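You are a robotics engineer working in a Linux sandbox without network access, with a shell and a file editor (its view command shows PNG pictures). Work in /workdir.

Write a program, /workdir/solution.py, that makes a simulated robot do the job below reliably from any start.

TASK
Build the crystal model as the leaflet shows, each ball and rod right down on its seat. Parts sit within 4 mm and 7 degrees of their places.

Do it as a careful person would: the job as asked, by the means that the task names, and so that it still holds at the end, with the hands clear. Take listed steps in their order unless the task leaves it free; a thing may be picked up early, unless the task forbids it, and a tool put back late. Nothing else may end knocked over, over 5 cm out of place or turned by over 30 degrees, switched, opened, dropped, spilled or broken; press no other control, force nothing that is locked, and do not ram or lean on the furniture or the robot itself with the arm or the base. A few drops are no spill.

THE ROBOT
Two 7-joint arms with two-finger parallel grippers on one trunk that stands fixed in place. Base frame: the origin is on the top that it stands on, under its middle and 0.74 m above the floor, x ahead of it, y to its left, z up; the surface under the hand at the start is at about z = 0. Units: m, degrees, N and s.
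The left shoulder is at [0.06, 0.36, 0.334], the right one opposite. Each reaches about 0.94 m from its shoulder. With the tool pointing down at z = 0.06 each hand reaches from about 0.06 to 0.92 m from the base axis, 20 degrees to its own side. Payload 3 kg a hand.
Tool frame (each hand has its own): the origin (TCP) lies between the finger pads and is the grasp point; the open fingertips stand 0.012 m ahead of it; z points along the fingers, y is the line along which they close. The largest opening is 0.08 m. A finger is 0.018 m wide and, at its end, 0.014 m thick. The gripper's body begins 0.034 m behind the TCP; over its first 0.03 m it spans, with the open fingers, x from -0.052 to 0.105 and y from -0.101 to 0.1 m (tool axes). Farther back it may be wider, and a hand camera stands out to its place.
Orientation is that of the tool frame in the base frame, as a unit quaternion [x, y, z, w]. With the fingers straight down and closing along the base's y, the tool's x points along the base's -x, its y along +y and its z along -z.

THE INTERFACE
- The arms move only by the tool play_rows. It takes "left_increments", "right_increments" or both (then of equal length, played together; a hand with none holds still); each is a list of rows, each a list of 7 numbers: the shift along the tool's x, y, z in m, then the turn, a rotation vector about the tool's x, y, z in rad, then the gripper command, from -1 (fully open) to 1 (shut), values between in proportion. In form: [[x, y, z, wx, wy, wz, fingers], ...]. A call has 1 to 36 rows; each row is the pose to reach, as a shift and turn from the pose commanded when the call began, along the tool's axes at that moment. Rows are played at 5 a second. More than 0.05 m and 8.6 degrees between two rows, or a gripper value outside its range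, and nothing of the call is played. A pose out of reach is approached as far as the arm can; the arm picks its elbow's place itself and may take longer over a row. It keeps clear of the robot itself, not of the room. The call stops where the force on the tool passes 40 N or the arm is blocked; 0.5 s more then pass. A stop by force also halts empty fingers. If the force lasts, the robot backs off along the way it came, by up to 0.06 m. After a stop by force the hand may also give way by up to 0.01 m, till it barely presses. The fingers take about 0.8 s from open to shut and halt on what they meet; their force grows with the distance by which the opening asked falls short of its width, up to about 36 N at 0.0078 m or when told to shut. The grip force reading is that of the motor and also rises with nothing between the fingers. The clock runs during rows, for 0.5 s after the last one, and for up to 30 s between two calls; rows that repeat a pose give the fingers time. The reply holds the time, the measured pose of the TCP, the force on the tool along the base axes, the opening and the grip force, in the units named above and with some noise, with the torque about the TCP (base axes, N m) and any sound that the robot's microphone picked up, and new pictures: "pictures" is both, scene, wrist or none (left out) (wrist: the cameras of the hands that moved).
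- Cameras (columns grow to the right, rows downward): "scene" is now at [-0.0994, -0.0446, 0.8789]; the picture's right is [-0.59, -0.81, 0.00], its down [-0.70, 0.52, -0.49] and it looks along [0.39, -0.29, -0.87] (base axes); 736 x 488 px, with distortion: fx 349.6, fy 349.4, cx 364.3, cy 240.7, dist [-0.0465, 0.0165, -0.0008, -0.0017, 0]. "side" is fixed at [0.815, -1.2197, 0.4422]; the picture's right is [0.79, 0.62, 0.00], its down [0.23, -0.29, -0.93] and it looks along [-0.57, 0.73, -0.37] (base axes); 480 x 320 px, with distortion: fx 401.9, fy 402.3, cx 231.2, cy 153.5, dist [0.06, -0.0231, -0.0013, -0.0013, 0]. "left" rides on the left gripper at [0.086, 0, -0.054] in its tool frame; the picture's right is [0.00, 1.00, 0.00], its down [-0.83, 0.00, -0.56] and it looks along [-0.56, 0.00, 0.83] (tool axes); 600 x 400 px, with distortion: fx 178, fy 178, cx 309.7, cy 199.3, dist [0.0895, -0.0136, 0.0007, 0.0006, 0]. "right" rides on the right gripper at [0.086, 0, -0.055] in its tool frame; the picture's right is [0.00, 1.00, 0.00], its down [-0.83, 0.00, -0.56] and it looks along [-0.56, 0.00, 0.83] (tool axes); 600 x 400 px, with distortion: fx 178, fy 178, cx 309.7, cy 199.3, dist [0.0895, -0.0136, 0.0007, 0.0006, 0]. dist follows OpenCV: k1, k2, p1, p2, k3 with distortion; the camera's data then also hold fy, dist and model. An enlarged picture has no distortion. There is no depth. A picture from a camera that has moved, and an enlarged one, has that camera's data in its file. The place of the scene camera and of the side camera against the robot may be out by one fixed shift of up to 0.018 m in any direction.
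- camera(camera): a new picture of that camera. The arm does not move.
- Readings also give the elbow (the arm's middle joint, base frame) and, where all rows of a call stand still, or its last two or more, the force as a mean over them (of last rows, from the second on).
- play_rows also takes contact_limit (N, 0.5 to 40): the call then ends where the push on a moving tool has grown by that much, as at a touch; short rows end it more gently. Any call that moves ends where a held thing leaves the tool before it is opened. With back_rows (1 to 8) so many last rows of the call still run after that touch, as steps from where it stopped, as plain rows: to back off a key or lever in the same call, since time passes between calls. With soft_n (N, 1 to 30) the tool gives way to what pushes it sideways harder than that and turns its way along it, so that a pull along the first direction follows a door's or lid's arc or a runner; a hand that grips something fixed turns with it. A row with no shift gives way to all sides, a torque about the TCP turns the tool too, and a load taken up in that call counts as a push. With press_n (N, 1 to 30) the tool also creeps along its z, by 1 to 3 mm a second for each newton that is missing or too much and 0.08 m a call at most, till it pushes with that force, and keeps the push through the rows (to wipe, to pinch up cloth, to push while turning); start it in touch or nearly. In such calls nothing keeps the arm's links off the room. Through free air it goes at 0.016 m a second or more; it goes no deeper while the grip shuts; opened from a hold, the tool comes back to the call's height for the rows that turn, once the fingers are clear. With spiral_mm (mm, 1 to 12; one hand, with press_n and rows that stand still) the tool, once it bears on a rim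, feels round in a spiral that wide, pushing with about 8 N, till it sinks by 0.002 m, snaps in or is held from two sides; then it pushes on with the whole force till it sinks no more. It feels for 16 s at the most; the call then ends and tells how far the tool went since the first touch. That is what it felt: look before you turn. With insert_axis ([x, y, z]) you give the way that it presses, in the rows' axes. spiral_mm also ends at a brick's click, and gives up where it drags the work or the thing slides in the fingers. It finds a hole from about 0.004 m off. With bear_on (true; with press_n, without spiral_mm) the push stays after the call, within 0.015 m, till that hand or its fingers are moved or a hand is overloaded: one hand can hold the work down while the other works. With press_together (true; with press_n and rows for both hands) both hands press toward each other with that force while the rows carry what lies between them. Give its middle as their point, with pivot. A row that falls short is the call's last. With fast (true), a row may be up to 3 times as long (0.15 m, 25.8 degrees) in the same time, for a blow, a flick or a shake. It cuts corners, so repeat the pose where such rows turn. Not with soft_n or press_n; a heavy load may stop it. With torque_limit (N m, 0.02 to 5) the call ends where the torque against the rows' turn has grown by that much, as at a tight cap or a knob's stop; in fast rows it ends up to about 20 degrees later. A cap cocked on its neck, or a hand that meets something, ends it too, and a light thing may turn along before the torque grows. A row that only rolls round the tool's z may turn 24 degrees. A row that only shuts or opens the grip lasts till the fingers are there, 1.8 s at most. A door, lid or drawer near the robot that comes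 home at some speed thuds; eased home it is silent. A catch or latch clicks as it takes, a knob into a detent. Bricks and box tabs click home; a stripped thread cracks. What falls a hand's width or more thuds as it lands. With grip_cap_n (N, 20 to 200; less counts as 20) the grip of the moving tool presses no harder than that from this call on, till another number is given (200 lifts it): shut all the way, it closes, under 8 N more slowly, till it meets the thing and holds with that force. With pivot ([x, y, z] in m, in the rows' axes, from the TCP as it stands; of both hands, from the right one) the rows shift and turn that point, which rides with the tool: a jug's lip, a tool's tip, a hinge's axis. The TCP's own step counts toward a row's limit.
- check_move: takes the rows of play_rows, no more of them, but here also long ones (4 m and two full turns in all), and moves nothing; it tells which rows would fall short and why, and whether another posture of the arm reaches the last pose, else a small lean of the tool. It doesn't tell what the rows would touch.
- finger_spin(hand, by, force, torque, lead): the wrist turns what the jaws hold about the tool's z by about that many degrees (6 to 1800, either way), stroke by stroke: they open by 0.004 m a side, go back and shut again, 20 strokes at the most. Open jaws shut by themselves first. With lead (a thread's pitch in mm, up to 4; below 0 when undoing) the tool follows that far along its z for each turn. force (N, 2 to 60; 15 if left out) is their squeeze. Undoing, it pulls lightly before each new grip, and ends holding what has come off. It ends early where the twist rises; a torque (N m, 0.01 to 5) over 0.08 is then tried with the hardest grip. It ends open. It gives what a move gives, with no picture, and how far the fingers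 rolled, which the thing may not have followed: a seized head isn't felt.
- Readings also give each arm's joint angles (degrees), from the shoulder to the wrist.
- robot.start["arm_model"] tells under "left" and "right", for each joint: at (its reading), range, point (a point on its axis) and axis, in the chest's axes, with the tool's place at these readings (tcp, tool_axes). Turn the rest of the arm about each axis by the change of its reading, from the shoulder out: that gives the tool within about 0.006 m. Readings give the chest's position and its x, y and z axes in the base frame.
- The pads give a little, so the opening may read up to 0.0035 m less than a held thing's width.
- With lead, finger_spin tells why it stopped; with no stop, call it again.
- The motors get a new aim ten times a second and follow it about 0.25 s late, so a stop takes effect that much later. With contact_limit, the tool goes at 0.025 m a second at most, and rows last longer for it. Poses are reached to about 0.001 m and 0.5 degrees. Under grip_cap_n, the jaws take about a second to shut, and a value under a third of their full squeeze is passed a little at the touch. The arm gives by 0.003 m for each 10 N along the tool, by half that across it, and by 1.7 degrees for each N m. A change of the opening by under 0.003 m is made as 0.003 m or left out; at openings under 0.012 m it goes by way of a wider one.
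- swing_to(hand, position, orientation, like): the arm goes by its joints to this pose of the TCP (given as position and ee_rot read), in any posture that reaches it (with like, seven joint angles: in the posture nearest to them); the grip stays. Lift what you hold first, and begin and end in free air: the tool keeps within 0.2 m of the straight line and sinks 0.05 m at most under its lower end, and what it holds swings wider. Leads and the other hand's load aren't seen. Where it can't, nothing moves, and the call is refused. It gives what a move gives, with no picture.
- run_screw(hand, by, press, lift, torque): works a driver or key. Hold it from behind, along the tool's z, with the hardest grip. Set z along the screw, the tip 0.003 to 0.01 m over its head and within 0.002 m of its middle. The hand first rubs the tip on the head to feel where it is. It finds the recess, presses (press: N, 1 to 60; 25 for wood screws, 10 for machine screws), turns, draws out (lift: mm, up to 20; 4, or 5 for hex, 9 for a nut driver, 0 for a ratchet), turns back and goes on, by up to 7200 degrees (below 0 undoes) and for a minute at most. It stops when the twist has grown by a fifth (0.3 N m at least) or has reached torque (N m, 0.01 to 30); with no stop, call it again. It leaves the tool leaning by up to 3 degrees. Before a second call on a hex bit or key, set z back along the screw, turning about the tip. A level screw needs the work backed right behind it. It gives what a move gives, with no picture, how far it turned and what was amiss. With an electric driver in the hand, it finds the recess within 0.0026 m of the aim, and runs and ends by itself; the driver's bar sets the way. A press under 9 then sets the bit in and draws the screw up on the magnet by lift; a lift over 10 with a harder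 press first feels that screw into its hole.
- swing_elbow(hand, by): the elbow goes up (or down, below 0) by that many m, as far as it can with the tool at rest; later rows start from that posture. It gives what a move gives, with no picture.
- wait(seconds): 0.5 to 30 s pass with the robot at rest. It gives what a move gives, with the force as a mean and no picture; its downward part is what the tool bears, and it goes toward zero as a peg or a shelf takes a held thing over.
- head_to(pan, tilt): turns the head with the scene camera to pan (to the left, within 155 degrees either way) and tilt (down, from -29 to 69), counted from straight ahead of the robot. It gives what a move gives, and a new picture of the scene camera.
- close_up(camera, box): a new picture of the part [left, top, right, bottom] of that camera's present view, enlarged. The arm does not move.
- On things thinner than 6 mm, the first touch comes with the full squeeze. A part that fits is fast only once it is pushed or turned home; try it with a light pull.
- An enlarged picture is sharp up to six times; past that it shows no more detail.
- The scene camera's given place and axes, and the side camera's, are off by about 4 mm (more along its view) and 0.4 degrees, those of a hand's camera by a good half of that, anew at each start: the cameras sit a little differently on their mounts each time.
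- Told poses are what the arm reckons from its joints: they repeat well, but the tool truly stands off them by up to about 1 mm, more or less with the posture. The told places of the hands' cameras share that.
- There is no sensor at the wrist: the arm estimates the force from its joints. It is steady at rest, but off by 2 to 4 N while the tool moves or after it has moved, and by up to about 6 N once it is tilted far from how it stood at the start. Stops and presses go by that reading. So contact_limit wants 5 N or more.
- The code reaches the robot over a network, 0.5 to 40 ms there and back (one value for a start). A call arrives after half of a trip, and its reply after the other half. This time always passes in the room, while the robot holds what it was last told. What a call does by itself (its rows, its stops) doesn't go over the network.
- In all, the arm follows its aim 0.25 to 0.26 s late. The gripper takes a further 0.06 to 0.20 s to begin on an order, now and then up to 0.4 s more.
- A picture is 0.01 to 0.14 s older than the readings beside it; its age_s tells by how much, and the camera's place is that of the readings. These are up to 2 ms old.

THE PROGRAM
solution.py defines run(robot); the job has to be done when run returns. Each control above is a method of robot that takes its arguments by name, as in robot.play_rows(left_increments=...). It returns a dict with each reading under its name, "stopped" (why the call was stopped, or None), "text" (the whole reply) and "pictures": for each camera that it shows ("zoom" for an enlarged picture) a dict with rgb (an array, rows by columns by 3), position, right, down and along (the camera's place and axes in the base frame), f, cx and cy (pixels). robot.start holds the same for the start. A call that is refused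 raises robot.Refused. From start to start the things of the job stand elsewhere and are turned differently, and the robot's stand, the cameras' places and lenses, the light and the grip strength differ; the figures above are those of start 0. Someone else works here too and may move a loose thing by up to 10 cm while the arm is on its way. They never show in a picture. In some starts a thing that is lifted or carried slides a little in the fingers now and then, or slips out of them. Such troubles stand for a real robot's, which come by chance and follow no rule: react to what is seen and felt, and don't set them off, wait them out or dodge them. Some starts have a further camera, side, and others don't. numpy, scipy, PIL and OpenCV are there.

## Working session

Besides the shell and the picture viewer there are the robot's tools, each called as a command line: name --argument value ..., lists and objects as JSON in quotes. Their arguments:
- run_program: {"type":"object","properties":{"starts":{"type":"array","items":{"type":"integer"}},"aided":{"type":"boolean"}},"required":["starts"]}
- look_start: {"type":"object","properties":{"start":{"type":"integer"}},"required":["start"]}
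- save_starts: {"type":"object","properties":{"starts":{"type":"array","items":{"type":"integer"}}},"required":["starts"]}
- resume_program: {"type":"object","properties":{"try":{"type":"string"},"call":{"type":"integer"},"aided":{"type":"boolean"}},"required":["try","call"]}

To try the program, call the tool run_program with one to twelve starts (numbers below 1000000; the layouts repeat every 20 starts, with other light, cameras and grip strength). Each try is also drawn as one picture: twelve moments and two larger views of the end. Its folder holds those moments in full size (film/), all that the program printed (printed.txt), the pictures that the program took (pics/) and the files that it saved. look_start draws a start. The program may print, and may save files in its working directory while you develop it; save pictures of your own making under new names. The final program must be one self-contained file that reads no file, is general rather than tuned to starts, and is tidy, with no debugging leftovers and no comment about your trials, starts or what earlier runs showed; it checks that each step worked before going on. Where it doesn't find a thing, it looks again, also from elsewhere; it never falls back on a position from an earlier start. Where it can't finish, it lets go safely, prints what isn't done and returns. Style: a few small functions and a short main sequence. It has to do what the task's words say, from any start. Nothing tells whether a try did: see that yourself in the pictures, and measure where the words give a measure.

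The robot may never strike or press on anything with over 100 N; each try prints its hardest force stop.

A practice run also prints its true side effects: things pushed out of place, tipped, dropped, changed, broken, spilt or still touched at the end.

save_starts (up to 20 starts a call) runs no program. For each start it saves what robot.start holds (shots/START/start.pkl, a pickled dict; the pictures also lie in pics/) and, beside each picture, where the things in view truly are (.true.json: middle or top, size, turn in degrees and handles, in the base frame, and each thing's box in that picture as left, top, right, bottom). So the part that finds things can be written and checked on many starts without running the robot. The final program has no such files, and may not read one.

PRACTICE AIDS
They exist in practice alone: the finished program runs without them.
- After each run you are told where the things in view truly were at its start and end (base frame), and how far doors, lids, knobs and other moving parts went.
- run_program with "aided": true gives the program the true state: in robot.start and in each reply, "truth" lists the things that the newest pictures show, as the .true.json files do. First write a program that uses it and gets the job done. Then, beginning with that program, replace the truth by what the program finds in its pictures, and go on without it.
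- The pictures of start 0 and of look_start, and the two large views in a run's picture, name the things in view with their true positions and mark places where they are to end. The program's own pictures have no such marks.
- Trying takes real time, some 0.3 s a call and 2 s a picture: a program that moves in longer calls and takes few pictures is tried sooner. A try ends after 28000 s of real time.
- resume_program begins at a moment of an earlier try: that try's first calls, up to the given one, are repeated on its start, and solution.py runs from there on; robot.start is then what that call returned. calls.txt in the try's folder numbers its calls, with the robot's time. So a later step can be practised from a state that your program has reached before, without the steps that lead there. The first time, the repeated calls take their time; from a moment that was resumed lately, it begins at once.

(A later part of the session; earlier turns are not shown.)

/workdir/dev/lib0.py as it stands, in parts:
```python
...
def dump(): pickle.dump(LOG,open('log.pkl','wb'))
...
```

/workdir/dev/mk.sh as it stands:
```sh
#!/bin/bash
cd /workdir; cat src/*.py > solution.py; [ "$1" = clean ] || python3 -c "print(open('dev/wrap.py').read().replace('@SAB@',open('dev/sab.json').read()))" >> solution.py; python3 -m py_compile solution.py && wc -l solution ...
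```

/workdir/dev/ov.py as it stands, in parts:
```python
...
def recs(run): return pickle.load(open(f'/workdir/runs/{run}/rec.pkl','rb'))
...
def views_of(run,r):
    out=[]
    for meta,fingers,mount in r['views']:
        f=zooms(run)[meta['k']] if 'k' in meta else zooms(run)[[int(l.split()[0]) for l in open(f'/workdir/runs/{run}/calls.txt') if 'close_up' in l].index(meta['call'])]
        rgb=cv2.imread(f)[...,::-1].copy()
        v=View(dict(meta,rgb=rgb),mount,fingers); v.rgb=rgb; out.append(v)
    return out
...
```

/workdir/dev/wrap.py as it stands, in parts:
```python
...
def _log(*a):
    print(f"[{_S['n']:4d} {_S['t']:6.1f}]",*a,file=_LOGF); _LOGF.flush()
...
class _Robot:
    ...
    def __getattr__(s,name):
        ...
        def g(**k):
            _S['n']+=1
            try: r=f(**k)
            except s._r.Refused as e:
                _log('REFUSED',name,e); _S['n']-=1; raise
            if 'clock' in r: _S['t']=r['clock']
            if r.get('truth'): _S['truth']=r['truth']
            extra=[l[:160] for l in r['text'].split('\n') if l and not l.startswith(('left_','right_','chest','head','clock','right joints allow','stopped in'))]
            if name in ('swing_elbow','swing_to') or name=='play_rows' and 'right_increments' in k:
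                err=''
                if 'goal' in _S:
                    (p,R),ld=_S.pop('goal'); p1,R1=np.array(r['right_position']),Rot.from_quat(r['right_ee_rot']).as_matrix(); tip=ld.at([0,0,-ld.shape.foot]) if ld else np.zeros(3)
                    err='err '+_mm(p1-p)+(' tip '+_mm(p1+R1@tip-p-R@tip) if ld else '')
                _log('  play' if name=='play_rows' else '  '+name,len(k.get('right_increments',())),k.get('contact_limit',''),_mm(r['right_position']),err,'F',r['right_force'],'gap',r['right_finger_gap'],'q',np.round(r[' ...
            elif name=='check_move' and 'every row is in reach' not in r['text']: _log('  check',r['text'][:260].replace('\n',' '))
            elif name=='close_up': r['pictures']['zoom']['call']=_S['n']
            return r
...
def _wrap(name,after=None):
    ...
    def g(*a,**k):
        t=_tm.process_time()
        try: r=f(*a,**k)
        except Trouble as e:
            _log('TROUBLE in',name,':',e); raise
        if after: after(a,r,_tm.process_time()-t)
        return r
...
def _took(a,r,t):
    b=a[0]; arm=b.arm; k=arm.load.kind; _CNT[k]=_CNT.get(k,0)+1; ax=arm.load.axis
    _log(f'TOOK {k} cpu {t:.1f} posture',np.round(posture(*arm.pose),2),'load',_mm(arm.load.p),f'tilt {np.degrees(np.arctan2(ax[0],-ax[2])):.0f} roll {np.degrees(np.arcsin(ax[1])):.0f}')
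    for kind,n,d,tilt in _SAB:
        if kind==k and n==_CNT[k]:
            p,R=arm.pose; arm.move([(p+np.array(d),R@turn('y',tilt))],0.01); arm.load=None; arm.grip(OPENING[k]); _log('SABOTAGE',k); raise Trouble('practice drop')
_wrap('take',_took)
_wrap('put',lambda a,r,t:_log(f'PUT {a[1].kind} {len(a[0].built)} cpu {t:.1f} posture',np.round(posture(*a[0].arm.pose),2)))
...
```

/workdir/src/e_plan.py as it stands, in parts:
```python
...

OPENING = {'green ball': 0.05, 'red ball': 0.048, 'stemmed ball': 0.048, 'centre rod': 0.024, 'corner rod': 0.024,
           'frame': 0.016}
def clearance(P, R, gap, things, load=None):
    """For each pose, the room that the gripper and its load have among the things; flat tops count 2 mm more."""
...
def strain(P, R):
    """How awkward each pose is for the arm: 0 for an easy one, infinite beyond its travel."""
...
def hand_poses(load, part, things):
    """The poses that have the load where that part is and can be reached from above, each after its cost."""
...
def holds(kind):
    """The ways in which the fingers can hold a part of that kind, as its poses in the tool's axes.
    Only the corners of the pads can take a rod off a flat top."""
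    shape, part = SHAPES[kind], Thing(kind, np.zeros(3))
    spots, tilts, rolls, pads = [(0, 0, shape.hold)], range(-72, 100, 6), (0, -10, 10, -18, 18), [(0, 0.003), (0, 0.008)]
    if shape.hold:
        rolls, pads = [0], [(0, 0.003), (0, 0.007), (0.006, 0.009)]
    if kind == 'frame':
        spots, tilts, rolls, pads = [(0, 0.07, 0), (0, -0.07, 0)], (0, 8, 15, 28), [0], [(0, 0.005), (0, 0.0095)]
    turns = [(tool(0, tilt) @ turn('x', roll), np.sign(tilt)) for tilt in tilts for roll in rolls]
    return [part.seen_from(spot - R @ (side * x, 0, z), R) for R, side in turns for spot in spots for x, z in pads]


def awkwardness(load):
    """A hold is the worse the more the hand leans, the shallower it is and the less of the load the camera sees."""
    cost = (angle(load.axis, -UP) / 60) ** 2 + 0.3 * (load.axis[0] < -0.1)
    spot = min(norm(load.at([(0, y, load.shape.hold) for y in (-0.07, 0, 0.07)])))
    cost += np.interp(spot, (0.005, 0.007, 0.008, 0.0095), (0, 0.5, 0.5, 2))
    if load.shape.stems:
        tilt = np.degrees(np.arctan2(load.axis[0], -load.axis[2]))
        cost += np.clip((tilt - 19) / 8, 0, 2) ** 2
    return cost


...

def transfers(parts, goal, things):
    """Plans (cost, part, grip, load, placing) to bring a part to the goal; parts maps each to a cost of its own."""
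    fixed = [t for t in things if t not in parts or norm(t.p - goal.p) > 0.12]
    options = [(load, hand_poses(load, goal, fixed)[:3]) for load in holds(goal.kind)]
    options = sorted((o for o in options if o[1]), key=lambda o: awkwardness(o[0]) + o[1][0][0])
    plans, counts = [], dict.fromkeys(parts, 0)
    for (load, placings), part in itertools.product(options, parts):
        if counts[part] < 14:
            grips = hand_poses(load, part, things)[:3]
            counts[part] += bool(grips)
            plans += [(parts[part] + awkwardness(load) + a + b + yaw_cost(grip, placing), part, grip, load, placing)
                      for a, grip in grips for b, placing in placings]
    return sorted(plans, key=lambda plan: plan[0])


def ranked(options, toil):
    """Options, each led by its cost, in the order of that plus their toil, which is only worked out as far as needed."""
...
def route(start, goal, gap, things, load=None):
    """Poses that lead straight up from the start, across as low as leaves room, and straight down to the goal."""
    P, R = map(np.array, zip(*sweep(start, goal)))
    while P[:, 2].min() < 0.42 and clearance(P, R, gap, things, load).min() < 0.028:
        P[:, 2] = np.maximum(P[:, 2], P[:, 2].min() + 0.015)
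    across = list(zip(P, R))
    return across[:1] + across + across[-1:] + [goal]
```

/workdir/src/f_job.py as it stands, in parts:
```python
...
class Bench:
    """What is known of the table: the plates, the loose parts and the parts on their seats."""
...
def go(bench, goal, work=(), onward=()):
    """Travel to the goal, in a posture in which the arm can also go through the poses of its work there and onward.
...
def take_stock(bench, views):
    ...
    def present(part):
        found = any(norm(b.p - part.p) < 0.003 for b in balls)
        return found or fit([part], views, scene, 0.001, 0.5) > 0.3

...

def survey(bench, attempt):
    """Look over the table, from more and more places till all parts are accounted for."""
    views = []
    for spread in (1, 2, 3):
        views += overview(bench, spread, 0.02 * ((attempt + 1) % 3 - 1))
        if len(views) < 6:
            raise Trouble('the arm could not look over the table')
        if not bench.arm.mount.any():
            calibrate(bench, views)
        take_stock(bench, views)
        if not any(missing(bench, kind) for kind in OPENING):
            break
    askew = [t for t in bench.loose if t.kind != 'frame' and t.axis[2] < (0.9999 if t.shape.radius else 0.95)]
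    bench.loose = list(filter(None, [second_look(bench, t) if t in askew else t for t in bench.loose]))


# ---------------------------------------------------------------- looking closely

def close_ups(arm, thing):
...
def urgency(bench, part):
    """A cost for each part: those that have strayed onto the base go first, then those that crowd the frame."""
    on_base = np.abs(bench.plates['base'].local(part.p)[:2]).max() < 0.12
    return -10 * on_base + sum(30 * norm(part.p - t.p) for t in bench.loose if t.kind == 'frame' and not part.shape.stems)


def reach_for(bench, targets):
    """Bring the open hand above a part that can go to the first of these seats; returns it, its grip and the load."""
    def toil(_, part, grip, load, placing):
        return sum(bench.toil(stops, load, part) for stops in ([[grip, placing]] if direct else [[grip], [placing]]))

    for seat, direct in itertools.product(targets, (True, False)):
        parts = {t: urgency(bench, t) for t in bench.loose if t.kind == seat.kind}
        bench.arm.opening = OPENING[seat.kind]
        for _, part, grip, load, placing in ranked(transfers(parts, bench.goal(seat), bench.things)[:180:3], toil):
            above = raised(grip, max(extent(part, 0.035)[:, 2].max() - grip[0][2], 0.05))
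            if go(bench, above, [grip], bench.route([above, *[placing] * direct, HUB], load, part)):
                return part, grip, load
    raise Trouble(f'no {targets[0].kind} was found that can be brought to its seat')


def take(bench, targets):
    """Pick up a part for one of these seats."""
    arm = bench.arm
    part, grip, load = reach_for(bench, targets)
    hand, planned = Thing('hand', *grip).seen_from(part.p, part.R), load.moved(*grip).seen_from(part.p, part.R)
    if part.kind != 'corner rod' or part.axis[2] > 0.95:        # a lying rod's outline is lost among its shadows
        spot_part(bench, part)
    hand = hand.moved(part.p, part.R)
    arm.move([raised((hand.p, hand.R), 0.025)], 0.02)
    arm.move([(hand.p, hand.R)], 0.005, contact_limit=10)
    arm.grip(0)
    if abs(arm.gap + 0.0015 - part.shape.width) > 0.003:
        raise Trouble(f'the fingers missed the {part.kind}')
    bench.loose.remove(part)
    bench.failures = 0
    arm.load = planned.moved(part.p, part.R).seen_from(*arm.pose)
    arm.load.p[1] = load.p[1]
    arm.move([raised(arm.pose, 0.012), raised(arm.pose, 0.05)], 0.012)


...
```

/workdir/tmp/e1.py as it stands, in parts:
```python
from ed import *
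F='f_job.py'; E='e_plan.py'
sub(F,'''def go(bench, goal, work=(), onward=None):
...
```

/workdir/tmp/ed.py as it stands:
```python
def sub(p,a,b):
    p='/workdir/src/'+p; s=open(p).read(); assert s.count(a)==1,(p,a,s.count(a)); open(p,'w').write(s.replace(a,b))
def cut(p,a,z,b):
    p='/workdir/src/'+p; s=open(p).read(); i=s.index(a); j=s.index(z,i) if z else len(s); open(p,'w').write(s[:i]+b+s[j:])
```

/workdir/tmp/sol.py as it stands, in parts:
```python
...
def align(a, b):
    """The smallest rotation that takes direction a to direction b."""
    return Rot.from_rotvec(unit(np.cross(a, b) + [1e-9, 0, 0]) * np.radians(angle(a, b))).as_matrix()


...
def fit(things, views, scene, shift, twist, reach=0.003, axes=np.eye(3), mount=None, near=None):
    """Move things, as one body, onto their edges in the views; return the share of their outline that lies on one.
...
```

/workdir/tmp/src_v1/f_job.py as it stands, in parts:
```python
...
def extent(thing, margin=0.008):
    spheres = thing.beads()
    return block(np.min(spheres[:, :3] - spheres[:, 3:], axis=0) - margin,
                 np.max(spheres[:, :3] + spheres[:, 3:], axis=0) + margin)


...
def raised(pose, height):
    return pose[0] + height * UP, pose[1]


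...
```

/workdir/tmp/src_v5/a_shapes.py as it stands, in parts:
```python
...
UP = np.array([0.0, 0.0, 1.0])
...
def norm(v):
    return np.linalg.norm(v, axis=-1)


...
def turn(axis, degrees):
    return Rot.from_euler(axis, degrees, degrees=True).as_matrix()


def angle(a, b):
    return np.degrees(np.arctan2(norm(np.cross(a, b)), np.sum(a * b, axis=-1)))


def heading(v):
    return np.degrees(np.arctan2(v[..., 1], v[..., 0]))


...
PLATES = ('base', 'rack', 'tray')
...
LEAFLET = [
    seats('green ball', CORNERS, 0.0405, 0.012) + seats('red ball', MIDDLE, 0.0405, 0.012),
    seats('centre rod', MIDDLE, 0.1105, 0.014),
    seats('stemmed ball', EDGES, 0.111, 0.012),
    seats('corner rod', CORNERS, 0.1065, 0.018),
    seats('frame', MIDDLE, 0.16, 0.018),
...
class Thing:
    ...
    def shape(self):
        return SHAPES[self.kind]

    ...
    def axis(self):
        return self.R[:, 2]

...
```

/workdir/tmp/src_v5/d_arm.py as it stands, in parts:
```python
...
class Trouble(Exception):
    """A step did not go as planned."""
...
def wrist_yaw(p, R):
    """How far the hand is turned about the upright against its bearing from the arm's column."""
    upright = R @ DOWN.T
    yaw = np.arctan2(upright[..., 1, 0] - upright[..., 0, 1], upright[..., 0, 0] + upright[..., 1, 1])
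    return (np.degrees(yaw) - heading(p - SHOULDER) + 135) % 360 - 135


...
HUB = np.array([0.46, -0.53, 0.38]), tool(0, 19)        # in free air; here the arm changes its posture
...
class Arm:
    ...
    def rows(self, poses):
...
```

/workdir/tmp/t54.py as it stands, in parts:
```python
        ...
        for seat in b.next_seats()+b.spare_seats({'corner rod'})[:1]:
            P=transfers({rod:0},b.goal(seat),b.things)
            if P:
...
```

```bash
cd /workdir/tmp; cat > e2.py <<'E'
from ed import *
F='f_job.py'; E='e_plan.py'
sub(E,'''    spots, tilts, rolls, pads = [(0, 0, shape.hold)], range(-72, 100, 6), (0, -10, 10, -18, 18), [(0, 0.003), (0, 0.008)]
    if shape.hold:
        rolls, pads = [0], [(0, 0.003), (0, 0.007), (0.006, 0.009)]
''','''    spots, tilts = [(0, 0, shape.hold)], range(-72, 100, 6)
    rolls, pads = (0, -10, 10, -18, 18), [(0, 0.003), (0, 0.008)]
    if shape.hold:
        rolls, pads = [0], [(0, 0.003), (0, 0.007), (0.006, 0.009)]
    if kind == 'corner rod':
        spots = [(0, 0, z) for z in (shape.hold, 0.02, 0, -0.02, -0.046)]
''')
sub(E,"cost += np.interp(spot, (0.005, 0.007, 0.008, 0.0095), (0, 0.5, 0.5, 2))","cost += np.interp(spot, (0.005, 0.007, 0.008, 0.0095, 0.015, 0.02, 0.09), (0, 0.5, 0.5, 2, 2, 9, 12))")
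sub(E,'''def transfers(parts, goal, things):
    """Plans (cost, part, grip, load, placing) to bring a part to the goal; parts maps each to a cost of its own."""
    fixed = [t for t in things if t not in parts or norm(t.p - goal.p) > 0.12]
    options = [(load, hand_poses(load, goal, fixed)[:3]) for load in holds(goal.kind)]
''','''def transfers(kind, parts, goal, things):
    """Plans (cost, part, grip, load, placing) to bring a part to the goal, or without one just to the hub.
    parts maps each part of that kind to a cost of its own."""
    fixed = [t for t in things if t not in parts or goal and norm(t.p - goal.p) > 0.12]
    options = [(load, hand_poses(load, goal, fixed)[:3] if goal else [(0, HUB)]) for load in holds(kind)]
''')
cut(F,'def reach_for(','def take(','''def reach_for(bench, targets):
    """Bring the open hand above a part that can go to the first of these seats; returns it, its grip and the load.
    Failing that, any grip will do that gets a part out of a tight spot."""
    def toil(_, part, grip, load, placing):
        return sum(bench.toil(stops, load, part) for stops in ([[grip, placing]] if direct else [[grip], [placing]]))

    aims = [(seat.kind, bench.goal(seat), direct) for seat in targets for direct in (True, False)]
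    for kind, goal, direct in aims + [(kind, None, False) for kind in sorted({seat.kind for seat in targets})]:
        parts = {t: urgency(bench, t) for t in bench.loose if t.kind == kind}
        bench.arm.opening = OPENING[kind]
        for _, part, grip, load, placing in ranked(transfers(kind, parts, goal, bench.things)[:180:3], toil):
            above = raised(grip, max(extent(part, 0.035)[:, 2].max() - grip[0][2], 0.05))
            if go(bench, above, [grip], bench.route([above, placing if direct else HUB], load, part)):
                return part, grip, load
    raise Trouble(f'no {targets[0].kind} was found that can be picked up')


''')
E
python3 e2.py; cd ..; cat > tmp/t68.py <<'E'
import sys; sys.path.insert(0,'/workdir/dev')
from ov import *
def d(x): return x and f'{(x.p*1e3).round(1)} t{angle(x.axis,UP):.0f} h{heading(x.axis):.0f}'
def desc(P):
    if not P: return '-'
    c,_,grip,load,placing=P[0]; ax=load.axis
    return f'{len(P)}:{c:.0f}/t{np.degrees(np.arctan2(ax[0],-ax[2])):.0f}/z{-load.p@ax*1e3:.0f}'
C=[]
for s,(sc,x) in pickle.load(open('tmp/realrods.pkl','rb')).items(): C.append((s,[Thing(*t) for t in sc],Thing(*x)))
for s,(sc,F) in pickle.load(open('tmp/rods.pkl','rb')).items():
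    sc=[Thing(*x) for x in sc]; pl={t.kind:t for t in sc if t.kind in PLATES+('leaflet',)}
    b=Bench(None,pl); b.built={seat:b.goal(seat) for st in LEAFLET[:3] for seat in st}
    b.loose=[t for t in sc if t.kind in('frame','green ball','red ball')]
    for x in F: C.append((s,b.things,Thing(*x)))
for s,T,rod in C:
    pl={t.kind:t for t in T if t.kind in PLATES}; b=Bench(None,pl); t=time.time()
    seats_=[g for g in map(b.goal,LEAFLET[3]) if all(norm(g.p-t.p)>.01 for t in T)]
    print(s,d(rod),[desc(transfers('corner rod',{rod:0},g,T+[rod])) for g in seats_[:2]+[None]],f'{time.time()-t:.0f}s',flush=True)
E
python3 tmp/t68.py
```

```text
020_start33 [ 396.6 -241.1   31.6] t90 h-45 ['34:12/t-24/z45', '42:11/t-24/z45', '14:11/t-24/z45'] 8s
020_start37 [ 349.  -312.7   30.7] t90 h109 ['8:18/t90/z33', '33:18/t96/z32', '12:18/t96/z32'] 12s
022_start43 [ 389.5 -395.3    5.6] t90 h133 ['-', '-', '-'] 9s
101 [ 245.2 -373.3    6.2] t89 h8 ['-', '-', '-'] 6s
101 [ 180.3 -600.4   11.2] t84 h-53 ['3:27/t96/z-7', '-', '5:21/t-72/z-3'] 7s
101 [ 329.8 -518.3   27.5] t90 h-4 ['-', '-', '-'] 6s
102 [ 278.8 -670.3    5.6] t90 h175 ['-', '-', '-'] 8s
102 [ 178.  -407.6    6.8] t89 h3 ['-', '-', '-'] 6s
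102 [ 296.9 -556.6   28.3] t90 h-15 ['-', '-', '-'] 7s
103 [ 217.5 -619.9    5.9] t90 h-3 ['-', '-', '-'] 7s
103 [ 293.2 -399.6   27.2] t90 h10 ['-', '-', '-'] 5s
103 [ 235.1 -429.5   27.1] t90 h-4 ['-', '-', '-'] 5s
104 [ 185.8 -383.     5.5] t90 h-167 ['-', '-', '-'] 6s
104 [ 267.2 -655.    22.3] t86 h122 ['51:13/t-66/z18', '10:15/t-66/z18', '22:12/t-66/z-2'] 7s
104 [ 344.2 -472.8   27.1] t90 h-23 ['-', '-', '-'] 7s
105 [ 225.7 -626.2    5.4] t90 h-7 ['-', '-', '-'] 7s
105 [ 258.9 -355.3    6.6] t89 h-0 ['-', '-', '-'] 6s
105 [ 273.2 -558.8   27.6] t90 h-16 ['-', '-', '-'] 6s
106 [ 236.  -612.8   10.6] t85 h-34 ['-', '-', '-'] 6s
106 [ 311.5 -420.8   29.3] t88 h-97 ['3:13/t-48/z41', '-', '1:13/t-48/z41'] 9s
106 [ 320.9 -476.8   35.2] t83 h-174 ['-', '-', '-'] 6s
107 [ 294.3 -413.1    6.2] t89 h-3 ['-', '-', '-'] 7s
107 [ 189.4 -495.4   21.4] t75 h-3 ['-', '-', '-'] 6s
107 [ 202.2 -533.1   22.4] t74 h-5 ['-', '-', '-'] 7s
```

```bash
cd /workdir; grep -A14 "corner rod slipped" runs/022_start43/log.txt | grep -v "  play" | cut -c1-200; grep -B1 -A3 "SHAFTS" runs/022_start43/log.txt | grep -v "  play"| cut -c1-200;  grep "TOOK corner" runs/022_start43/log.txt | cut -c1-200; cat > tmp/t69.py <<'E'
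exec(open('tmp/t68.py').read().split('for s,T,rod in C:')[0])
for k in map(int,sys.argv[1:]):
    s,T,rod=C[k]; best={}
    for l in holds('corner rod'):
        slant=turn('z',heading(rod.axis))@turn('y',angle(rod.axis,UP)); Tn=slant@turn('z',np.arange(0,360,10)[:,None]); Tn=np.vstack([Tn,Tn@turn('x',180)])
        R=Tn@l.R.T; P=rod.p-R@l.p; ok=strain(P,R)<np.inf
        if not ok.any(): continue
        P,R=P[ok],R[ok]; f=np.min([clearance(P+z*UP,R,.024,T) for z in (0,.02,.05)],axis=0); i=f.argmax()
        own=min(clearance((P[i]+z*UP)[None],R[i][None],.03,[rod])[0] for z in (.006,.012,.02,.03))
        best[len(best)]=(f[i],l,P[i],R[i],own)
    for f,l,P,R,own in sorted(best.values(),key=lambda x:-x[0])[:6]:
        lim=[(t.kind,round(float(1e3*min(clearance((P+z*UP)[None],R[None],.024,[t])[0] for z in (0,.02,.05))),1)) for t in T]
        print(s,f'free {f*1e3:.1f} own {own*1e3:.1f} tilt {np.degrees(np.arctan2(l.axis[0],-l.axis[2])):.0f} z {-l.p@l.axis*1e3:.0f} lean {angle(R[:,2],-UP):.0f} roll {np.degrees(np.arcsin(R[2,1])):.0f} yaw {wrist_yaw(P,R):.0f}',sorted(lim,key=lambda x:x[1])[:3])
E
python3 tmp/t69.py 2 6
```

```text
[ 376  437.1] TROUBLE in carry : the corner rod slipped out of the fingers
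[ 381  444.6]   swing_to 0  (460.3 -530.5 380.4)  F [0.3, -1.4, 2.2] gap 0.024 q [ -7 -10 -12 121  -8  88 -17] elb [ 0.08 -0.38  0.66]  
[ 391  457.2]   swing_to 0  (459.8 -529.7 380.2)  F [1.0, -3.6, 3.2] gap 0.024 q [-38 -11  16 121  -4  87 -21] elb [ 0.09 -0.35  0.66]  
[ 403  466.4] #119 SHAFTS cpu 3.9 corner rod (389.5 -395.3 5.6) tilt 90 head 133 
[ 403  466.4] #120 STOCK cpu 9.6 mount (1.1 -2.6 1.6 -5.7 3.4 1.4) missing {} built 11 ['corner rod (389.5 -395.3 5.6) tilt 90 head 133 ']
[ 403  466.4] #119 SHAFTS cpu 3.9 corner rod (389.5 -395.3 5.6) tilt 90 head 133 
[ 403  466.4] #120 STOCK cpu 9.6 mount (1.1 -2.6 1.6 -5.7 3.4 1.4) missing {} built 11 ['corner rod (389.5 -395.3 5.6) tilt 90 head 133 ']
[ 412  490.0] #121 SHAFTS cpu 0.1 corner rod (391.4 -398.0 5.6) tilt 90 head 133 
[ 414  501.2]   swing_to 0  (460.0 -530.2 379.9)  F [1.2, -1.3, 3.3] gap 0.024 q [-78 -18  53 121   5  87 -30] elb [ 0.11 -0.3   0.65]  
[ 341  397.0] TOOK corner rod cpu 2.7 posture [  0.23   8.71   0.17 111.51   0.    -0.73   0.  ] load (26.0 0.0 36.6) tilt -42 roll 0
[ 372  432.7] TOOK corner rod cpu 2.4 posture [ 0.31 44.97  0.17 35.24 -0.    0.42 -0.  ] load (-16.1 0.0 38.9) tilt 24 roll -0
[ 422  513.9] TOOK corner rod cpu 5.5 posture [  0.25  23.53   0.17 126.46  -0.    -0.63  -0.  ] load (22.7 0.0 34.2) tilt -36 roll -0
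[ 453  551.8] TOOK corner rod cpu 1.0 posture [ 0.28 35.81  0.17 34.23  0.01  0.21  0.  ] load (-7.5 0.0 41.8) tilt 12 roll 0
[ 482  583.4] TOOK corner rod cpu 0.9 posture [  0.37 -10.74   0.07 -36.27  -0.     0.84   0.  ] load (19.6 0.0 37.4) tilt -42 roll 0
022_start43 free 1.1 own 9.1 tilt -42 z 42 lean 48 roll 0 yaw -37 [('stemmed ball', 1.1), ('base', 2.0), ('rack', 3.1)]
022_start43 free -0.7 own 5.3 tilt -36 z 43 lean 54 roll 0 yaw -37 [('base', -0.7), ('rack', -0.7), ('tray', -0.7)]
022_start43 free -1.4 own 4.1 tilt -48 z 41 lean 43 roll -10 yaw -41 [('base', -1.4), ('rack', -1.4), ('tray', -1.4)]
022_start43 free -2.5 own 3.5 tilt -48 z 44 lean 42 roll 0 yaw -37 [('base', -2.5), ('rack', -2.5), ('tray', -2.5)]
022_start43 free -2.7 own 4.1 tilt -54 z 39 lean 38 roll -10 yaw -40 [('stemmed ball', -2.7), ('base', -1.4), ('rack', -1.4)]
022_start43 free -2.8 own 3.2 tilt -42 z 44 lean 48 roll 0 yaw -36 [('base', -2.8), ('rack', -2.8), ('tray', -2.8)]
102 free 0.2 own 5.7 tilt 90 z 33 lean 10 roll 10 yaw 54 [('base', 0.2), ('rack', 0.2), ('tray', 0.2)]
102 free -0.0 own 5.5 tilt 84 z 34 lean 12 roll 10 yaw 53 [('base', -0.0), ('rack', -0.0), ('tray', -0.0)]
102 free -0.3 own 5.2 tilt 78 z 35 lean 15 roll 10 yaw 53 [('base', -0.3), ('rack', -0.3), ('tray', -0.3)]
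102 free -0.5 own 5.0 tilt 72 z 36 lean 20 roll 10 yaw 52 [('base', -0.5), ('rack', -0.5), ('tray', -0.5)]
102 free -0.7 own 4.8 tilt 66 z 37 lean 26 roll 10 yaw 52 [('base', -0.7), ('rack', -0.7), ('tray', -0.7)]
102 free -0.8 own 4.7 tilt 60 z 38 lean 31 roll 10 yaw 52 [('base', -0.8), ('rack', -0.8), ('tray', -0.8)]
```

```bash
cd /workdir/tmp; cat > e3.py <<'E'
from ed import *
F='f_job.py'; E='e_plan.py'
sub(F,'''        found = any(norm(b.p - part.p) < 0.003 for b in balls)
''','''        found = any(norm(b.p - part.p) < (0.011 if part.kind == 'stemmed ball' else 0.003) for b in balls)
''')
sub(F,'''def survey(bench, attempt):''','''def release_leaning(bench, views):
    """A stemmed ball stays aslant in its hole after a knock; it counts as loose again if the hand can get at it."""
    for seat in (seat for seat in list(bench.built) if seat.kind == 'stemmed ball'):
        part = bench.built[seat]
        ball, others = Thing('red', part.p), [t for t in bench.things if t is not part]
        share = fit([ball], views, others + [ball], (0.005, 0.005, 0.001), 0, 0.008)
        aslant = Thing(part.kind, ball.p, align(UP, ball.p - part.p + 0.095 * UP))
        if share > 0.4 and norm(ball.p - part.p) > 0.0045 and transfers(part.kind, {aslant: 0}, part, others):
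            del bench.built[seat]
            bench.loose.append(aslant)


def survey(bench, attempt):''')
sub(F,'''else t for t in bench.loose]))

''','''else t for t in bench.loose]))
    if bench.failures < 4:
        release_leaning(bench, views)

''')
E
python3 e3.py; cd ..; cat > tmp/t70.py <<'E'
import sys; sys.path.insert(0,'/workdir/dev')
from ov import *
import sol
T0=sol.transfers
def tr(*a): P=T0(*a); print('   transfers',len(P),[round(p[0],1) for p in P[:1]]); return P
sol.transfers=tr
F0=sol.fit
def f(th,*a): b=th[0].p; s=F0(th,*a); out.append(f'{norm(th[0].p-b)*1e3:.1f}/{s:.2f}'); return s
sol.fit=f
for run in sys.argv[1:]:
    R=recs(run)
    for i,r in enumerate(R):
        if r['who']!='stock': continue
        T=[Thing(*x) for x in r['scene']]; b=Bench(None,{t.kind:t for t in T if t.shape.box is not None})
        for t in T:
            if t.shape.box is None:
                s=[s for st in LEAFLET for s in st if s.kind==t.kind and norm(b.goal(s).p-t.p)<.001]
                if s: b.built[s[0]]=t
                else: b.loose.append(t)
        n=len(b.built)
        if n<7: continue
        out=[]; release_leaning(b,views_of(run,r)); print(run,i,n,len(b.built),*out,flush=True)
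E
(python3 tmp/t70.py 022_start{40..45} > tmp/o1 &  python3 tmp/t70.py 022_start{46..51} > tmp/o2; wait); cat tmp/o1 tmp/o2
```

```text
   transfers 126 [np.float64(0.2)]
022_start40 173 11 10 1.3/0.59 1.3/0.58 7.3/0.54 0.7/0.67
022_start40 274 19 19 1.2/0.68 0.7/0.60 1.1/0.47
   transfers 0 []
022_start40 275 20 20 1.4/0.58 1.5/0.68 8.3/0.58 1.4/0.57
022_start41 182 20 20 1.1/0.51 1.4/0.45 1.3/0.44 1.4/0.49
022_start42 181 20 20 1.0/0.72 1.8/0.83 0.6/0.78 1.3/0.68
022_start43 120 11 11 1.6/0.84 0.9/0.62 0.7/0.68 0.4/0.61
022_start43 186 18 18 1.1/0.70 0.6/0.56 2.2/0.71 1.3/0.66
022_start43 203 20 20 1.2/0.67 1.0/0.60 1.5/0.67 1.4/0.61
022_start44 191 20 20 0.9/0.69 1.1/0.67 1.0/0.65 1.0/0.65
022_start45 181 20 20 1.3/0.50 1.3/0.58 1.2/0.62 1.4/0.51
022_start46 183 20 20 1.4/0.52 1.0/0.64 1.0/0.55 1.3/0.55
022_start47 187 20 20 2.3/0.60 1.2/0.58 1.2/0.56 1.2/0.67
022_start48 146 14 14 1.7/0.49 1.5/0.54 1.1/0.66 0.7/0.51
022_start48 195 20 20 1.3/0.58 1.3/0.45 1.4/0.60 1.4/0.50
022_start49 194 20 20 1.0/0.64 1.0/0.67 1.4/0.62 1.0/0.65
022_start50 170 17 17 0.7/0.46 1.2/0.61 1.5/0.53 1.2/0.52
022_start50 191 19 19 0.8/0.46 1.2/0.61 1.3/0.59 2.0/0.67
022_start50 194 19 19 1.0/0.47 1.2/0.54 1.3/0.54 2.4/0.73
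022_start50 203 20 20 0.9/0.60 1.3/0.51 1.5/0.49 2.1/0.71
022_start51 103 10 10 0.9/0.63 0.9/0.55 1.0/0.52 1.4/0.49
022_start51 135 13 13 1.2/0.66 1.0/0.57 1.1/0.63 1.2/0.67
022_start51 194 20 20 0.8/0.55 1.9/0.60 1.0/0.56 1.3/0.48
```

```bash
cd /workdir; python3 - <<'E'
s=open('dev/wrap.py').read()
a=s.index("    for kind,n,d,tilt in _SAB:"); b=s.index("_wrap('take',_took)")
s=s[:a]+'''    for kind,n,row in _SAB:
        if kind==k and n==_CNT[k]: _S['drop']=row,1-(arm.gap+.014)/.04
'''+s[b:]
s=s.replace('''            _S['n']+=1
            try: r=f(**k)
''','''            _S['n']+=1
            if name=='play_rows' and 'drop' in _S:
                row,g_=_S.pop('drop'); rows=k['right_increments']
                if row>=len(rows)-1: _S['drop']=max(0,row-len(rows)-2),g_
                else:
                    for x in rows[row:]: x[6]=g_
                    f(**k); _log('SABOTAGE row',row,'of',len(rows)); _S['n']+=1; k=dict(right_increments=[[0,0,0,0,0,0,1]]*3)
            try: r=f(**k)
''')
open('dev/wrap.py','w').write(s)
import json,random
random.seed(5); S={}
for st in range(108,120):
    L=[['corner rod',random.randint(1,4),random.randint(0,9)],['stemmed ball',random.randint(1,4),random.randint(0,9)],['green ball',random.randint(6,9),random.randint(0,9)]]
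    if st%3==0: L.append(['centre rod',1,random.randint(0,9)])
    if st%3==1: L.append(['green ball',random.randint(1,4),random.randint(0,9)])
    if st%3==2: L.append(['frame',1,random.randint(0,9)])
    S[st]=L
json.dump(S,open('dev/sab.json','w')); print(S)
E
cat dev/sum.py; sed -i 's/transfers({/transfers("corner rod",{/' tmp/t54.py; (H=1 python3 tmp/t21.py 0 1 2 3 4 5 6 7 8 9 > tmp/o1 2>&1 & H=1 python3 tmp/t21.py 10 11 12 13 14 15 17 18 19 > tmp/o2 2>&1; wait); cat tmp/o1 tmp/o2 | cut -c1-260
```

```text
{108: [['corner rod', 3, 5], ['stemmed ball', 1, 7], ['green ball', 7, 0], ['centre rod', 1, 2]], 109: [['corner rod', 1, 5], ['stemmed ball', 4, 3], ['green ball', 9, 8], ['green ball', 1, 9]], 110: [['corner rod', 2, 0], ['stemmed ball', 2, 6], ['green ball', 8, 2], ['frame', 1, 6]], 111: [['corner rod', 2, 1], ['stemmed ball', 2, 9], ['green ball', 9, 2], ['centre rod', 1, 2]], 112: [['corner rod', 1, 0], ['stemmed ball', 2, 3], ['green ball', 7, 2], ['green ball', 3, 5]], 113: [['corner rod', 2, 8], ['stemmed ball', 2, 2], ['green ball', 7, 6], ['frame', 1, 4]], 114: [['corner rod', 1, 5], ['stemmed ball', 4, 2], ['green ball', 7, 4], ['centre rod', 1, 1]], 115: [['corner rod', 3, 4], ['stemmed ball', 1, 9], ['green ball', 8, 1], ['green ball', 3, 5]], 116: [['corner rod', 3, 7], ['stemmed ball', 3, 2], ['green ball', 9, 7], ['frame', 1, 2]], 117: [['corner rod', 1, 4], ['stemmed ball', 1, 5], ['green ball', 9, 0], ['centre rod', 1, 8]], 118: [['corner rod', 4, 5], ['stemmed ball', 4, 9], ['green ball', 6, 7], ['green ball', 1, 2]], 119: [['corner rod', 2, 1], ['stemmed ball', 2, 7], ['green ball', 8, 8], ['frame', 1, 5]]}
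# compact summary of runs: sum.py NNN [starts]
import sys,glob,re
for d in sorted(glob.glob(f'/workdir/runs/{sys.argv[1]}_start*'),key=lambda d:int(d.rsplit('start')[-1])):
    if sys.argv[2:] and d.rsplit('start')[-1] not in sys.argv[2:]: continue
    out=[];sh=[]
    for l in open(d+'/log.txt'):
        h,l=l[:13],l[14:].strip()
        if l.startswith('short'): sh.append(l.split()[1])
        elif l.startswith('PUT'):
            k=l.split()[1][:2]; out.append(k+('('+','.join(sh)+')' if len(sh)>1 or float(sh[0])>2.5 else '')); sh=[]
        elif 'STOCK' in l:
            m=l.split('missing')[1]
            out.append('|S' if m.startswith(' {} ') and m.endswith('[]') else '\n   '+l.split()[0]+' S'+m+'\n  ')
        elif 'SEARCH' in l: out.append('?'+l.split()[0])
        elif l.startswith('swing_elbow'): out.append('^')
        elif re.search('TROUBLE|SECOND|SHAFTS|SABOTAGE|REFUSED|Error|END',l): out.append('\n   '+h+' '+('('+','.join(sh)+') ' if sh else '')+l[:260]+'\n  '); sh=[]
    T=open(d+'/log.txt').read(); E=[float(x) for x in re.findall(r'elb \[ *(-?[\d.]+)',T)]
    print(d.split('/')[-1],'elb',min(E),set(re.findall(r"'([^']*leant on[^']*)'",T)) or '',re.sub(r'\n\s*\n','\n',' '.join(out)).rstrip())
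Still running in the background as job /tmp/bash_jobs.1000/9855b36d7e3c (pid 10813).
```

```bash
cd /workdir; cat tmp/o1 tmp/o2 | cut -c1-260
```

```text
0 cpu 69 t 546 held 321 swings 13 loaded 0 miss 0.9 built 20 5 6 5 3 g54/163 r24/168 g18/169 g12/170 g0/165 c30/170 s48/169 s30/171 s12/168 s12/170 c66/170 c48/160 c48/149 c60/130 f8/169 g54/166 r18/170 g18/169 g12/170 g6/162
1 cpu 63 t 521 held 319 swings 8 loaded 0 miss 0.8 built 20 5 6 5 3 g42/165 r12/168 g12/168 g6/168 g0/157 c18/168 s42/169 s24/170 s6/165 s48/134 c42/169 c36/164 c36/166 c48/145 f0/170 g36/169 r6/173 g12/168 g0/172 g0/160
2 cpu 66 t 502 held 316 swings 9 loaded 0 miss 0.7 built 20 5 6 5 3 g30/168 g6/169 r12/165 g0/165 g0/153 c12/166 s36/168 s18/169 s0/166 s0/162 c36/169 c36/163 c36/160 c42/145 f0/166 g24/171 g6/169 r0/172 g0/165 g6/151
3 cpu 80 t 515 held 313 swings 12 loaded 0 miss 0.9 built 20 5 6 5 3 g48/166 g24/168 r18/170 g12/167 g0/163 c18/171 s35/173 s26/170 s12/168 s12/167 c42/170 c30/165 c18/164 c24/152 f0/171 g48/167 g18/171 r18/170 g12/169 g0/165
4 cpu 64 t 502 held 316 swings 7 loaded 0 miss 0.7 built 20 5 6 5 3 g30/170 g12/167 r12/167 g0/167 g0/156 c12/168 s42/165 s18/172 s6/164 s0/165 c42/169 c24/163 c24/155 c36/153 f0/164 g30/170 g12/167 r6/171 g0/167 g0/157
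5 cpu 64 t 532 held 323 swings 14 loaded 0 miss 0.9 built 20 5 6 5 3 g42/163 g12/170 r12/169 g0/167 g0/159 c18/167 s37/169 s24/166 s6/167 s0/167 c42/171 c30/166 c24/156 c24/147 f0/170 g36/171 g12/169 r12/169 g0/168 g0/159
6 cpu 62 t 534 held 318 swings 11 loaded 0 miss 0.7 built 20 5 6 5 3 g30/170 g12/167 r12/166 g0/167 g0/156 c12/167 s42/168 s18/168 s6/163 s0/164 c36/170 c24/163 c18/158 c24/143 f0/163 g30/169 g6/170 r6/170 g0/167 g0/157
7 cpu 63 t 507 held 323 swings 8 loaded 0 miss 1.2 built 20 5 6 5 3 g48/154 g30/154 r6/168 g6/163 g0/153 c6/169 s21/169 s18/171 s6/162 s0/162 c24/173 c18/164 c12/158 c18/145 f0/165 g24/171 g6/169 r6/168 g0/164 g12/146
8 cpu 70 t 498 held 309 swings 10 loaded 0 miss 0.9 built 20 5 6 5 3 g24/169 g6/167 r0/167 g0/161 g0/152 c18/160 s12/173 s12/169 s0/164 s0/159 c24/171 c24/159 c24/148 c24/140 f0/163 g30/169 g0/170 r0/169 g0/162 g12/150
9 cpu 63 t 505 held 316 swings 8 loaded 0 miss 2.2 built 20 5 6 5 3 g36/168 g12/169 r12/167 g6/166 g0/158 c18/167 s42/167 s21/170 s0/169 s0/167 c42/171 c24/166 c18/161 c24/147 f0/166 g36/168 g12/169 r12/169 g0/170 g0/160
10 cpu 69 t 509 held 320 swings 9 loaded 0 miss 0.7 built 20 5 6 5 3 g30/164 g0/167 r0/166 g0/162 g0/151 c6/165 s30/169 s12/169 s6/158 s0/159 c24/171 c18/160 c18/153 c24/138 f0/161 g24/168 g0/169 r0/169 g0/163 g6/147
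11 cpu 66 t 513 held 322 swings 11 loaded 0 miss 0.6 built 20 5 6 5 3 g24/169 r0/167 g12/160 g0/162 g0/150 c0/169 s12/171 s12/169 s6/157 s0/159 c24/171 c18/159 c18/155 c18/141 f0/159 g24/168 r0/168 g6/164 g0/164 g6/146
12 cpu 71 t 512 held 326 swings 7 loaded 0 miss 1.0 built 20 5 6 5 3 g30/163 g0/165 r0/164 g0/158 g0/147 c12/157 s24/169 s6/167 s6/154 s35/129 c24/166 c18/156 c24/145 c24/131 f0/169 g18/171 g0/165 r0/164 g0/158 g0/147
13 cpu 67 t 524 held 318 swings 13 loaded 0 miss 0.7 built 20 5 6 5 3 g24/164 g12/170 r6/165 g0/158 g0/154 c6/167 s48/165 s0/169 s0/167 s0/159 c24/167 c18/166 c24/146 c24/142 f0/169 g18/171 g12/167 r0/168 g6/155 g6/152
14 cpu 68 t 515 held 315 swings 12 loaded 0 miss 0.9 built 20 5 6 5 3 g24/169 r0/167 g0/165 g0/164 g0/150 c12/160 s24/169 s12/171 s6/156 s0/159 c24/171 c24/150 c24/151 c42/134 f0/159 g18/172 r0/168 g0/166 g6/163 g6/146
15 cpu 59 t 527 held 314 swings 13 loaded 0 miss 0.9 built 20 5 6 5 3 g48/164 g24/170 r24/167 g6/168 g0/165 c24/169 s54/168 s24/169 s12/169 s0/170 c42/169 c36/170 c24/159 c24/152 f0/170 g42/168 g24/169 r18/171 g6/169 g0/166
17 cpu 60 t 533 held 311 swings 14 loaded 0 miss 0.7 built 20 5 6 5 3 g24/171 g18/167 r6/168 g0/161 g0/156 c12/166 s48/167 s6/170 s0/169 s0/162 c24/171 c30/170 c24/149 c60/146 f0/160 g24/169 g12/169 r0/171 g0/162 g0/157
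18 cpu 63 t 467 held 310 swings 7 loaded 0 miss 1.3 built 20 5 6 5 3 g12/166 g0/161 r0/157 g0/150 g0/140 c6/154 s0/169 s6/162 s0/153 s0/147 c12/166 c18/151 c18/141 c24/127 f0/164 g6/170 g0/162 r0/159 g12/145 g12/139
19 cpu 71 t 567 held 322 swings 19 loaded 0 miss 1.5 built 20 5 6 5 3 g54/161 r24/169 g18/171 g18/167 g0/165 c24/168 s30/174 s42/168 s12/168 s6/170 c42/173 c24/167 c48/162 c36/156 f8/170 g54/166 r18/171 g18/169 g12/170 g6/162
```

```bash
cd /workdir; bash dev/mk.sh
```

```text
1655 solution.py
```

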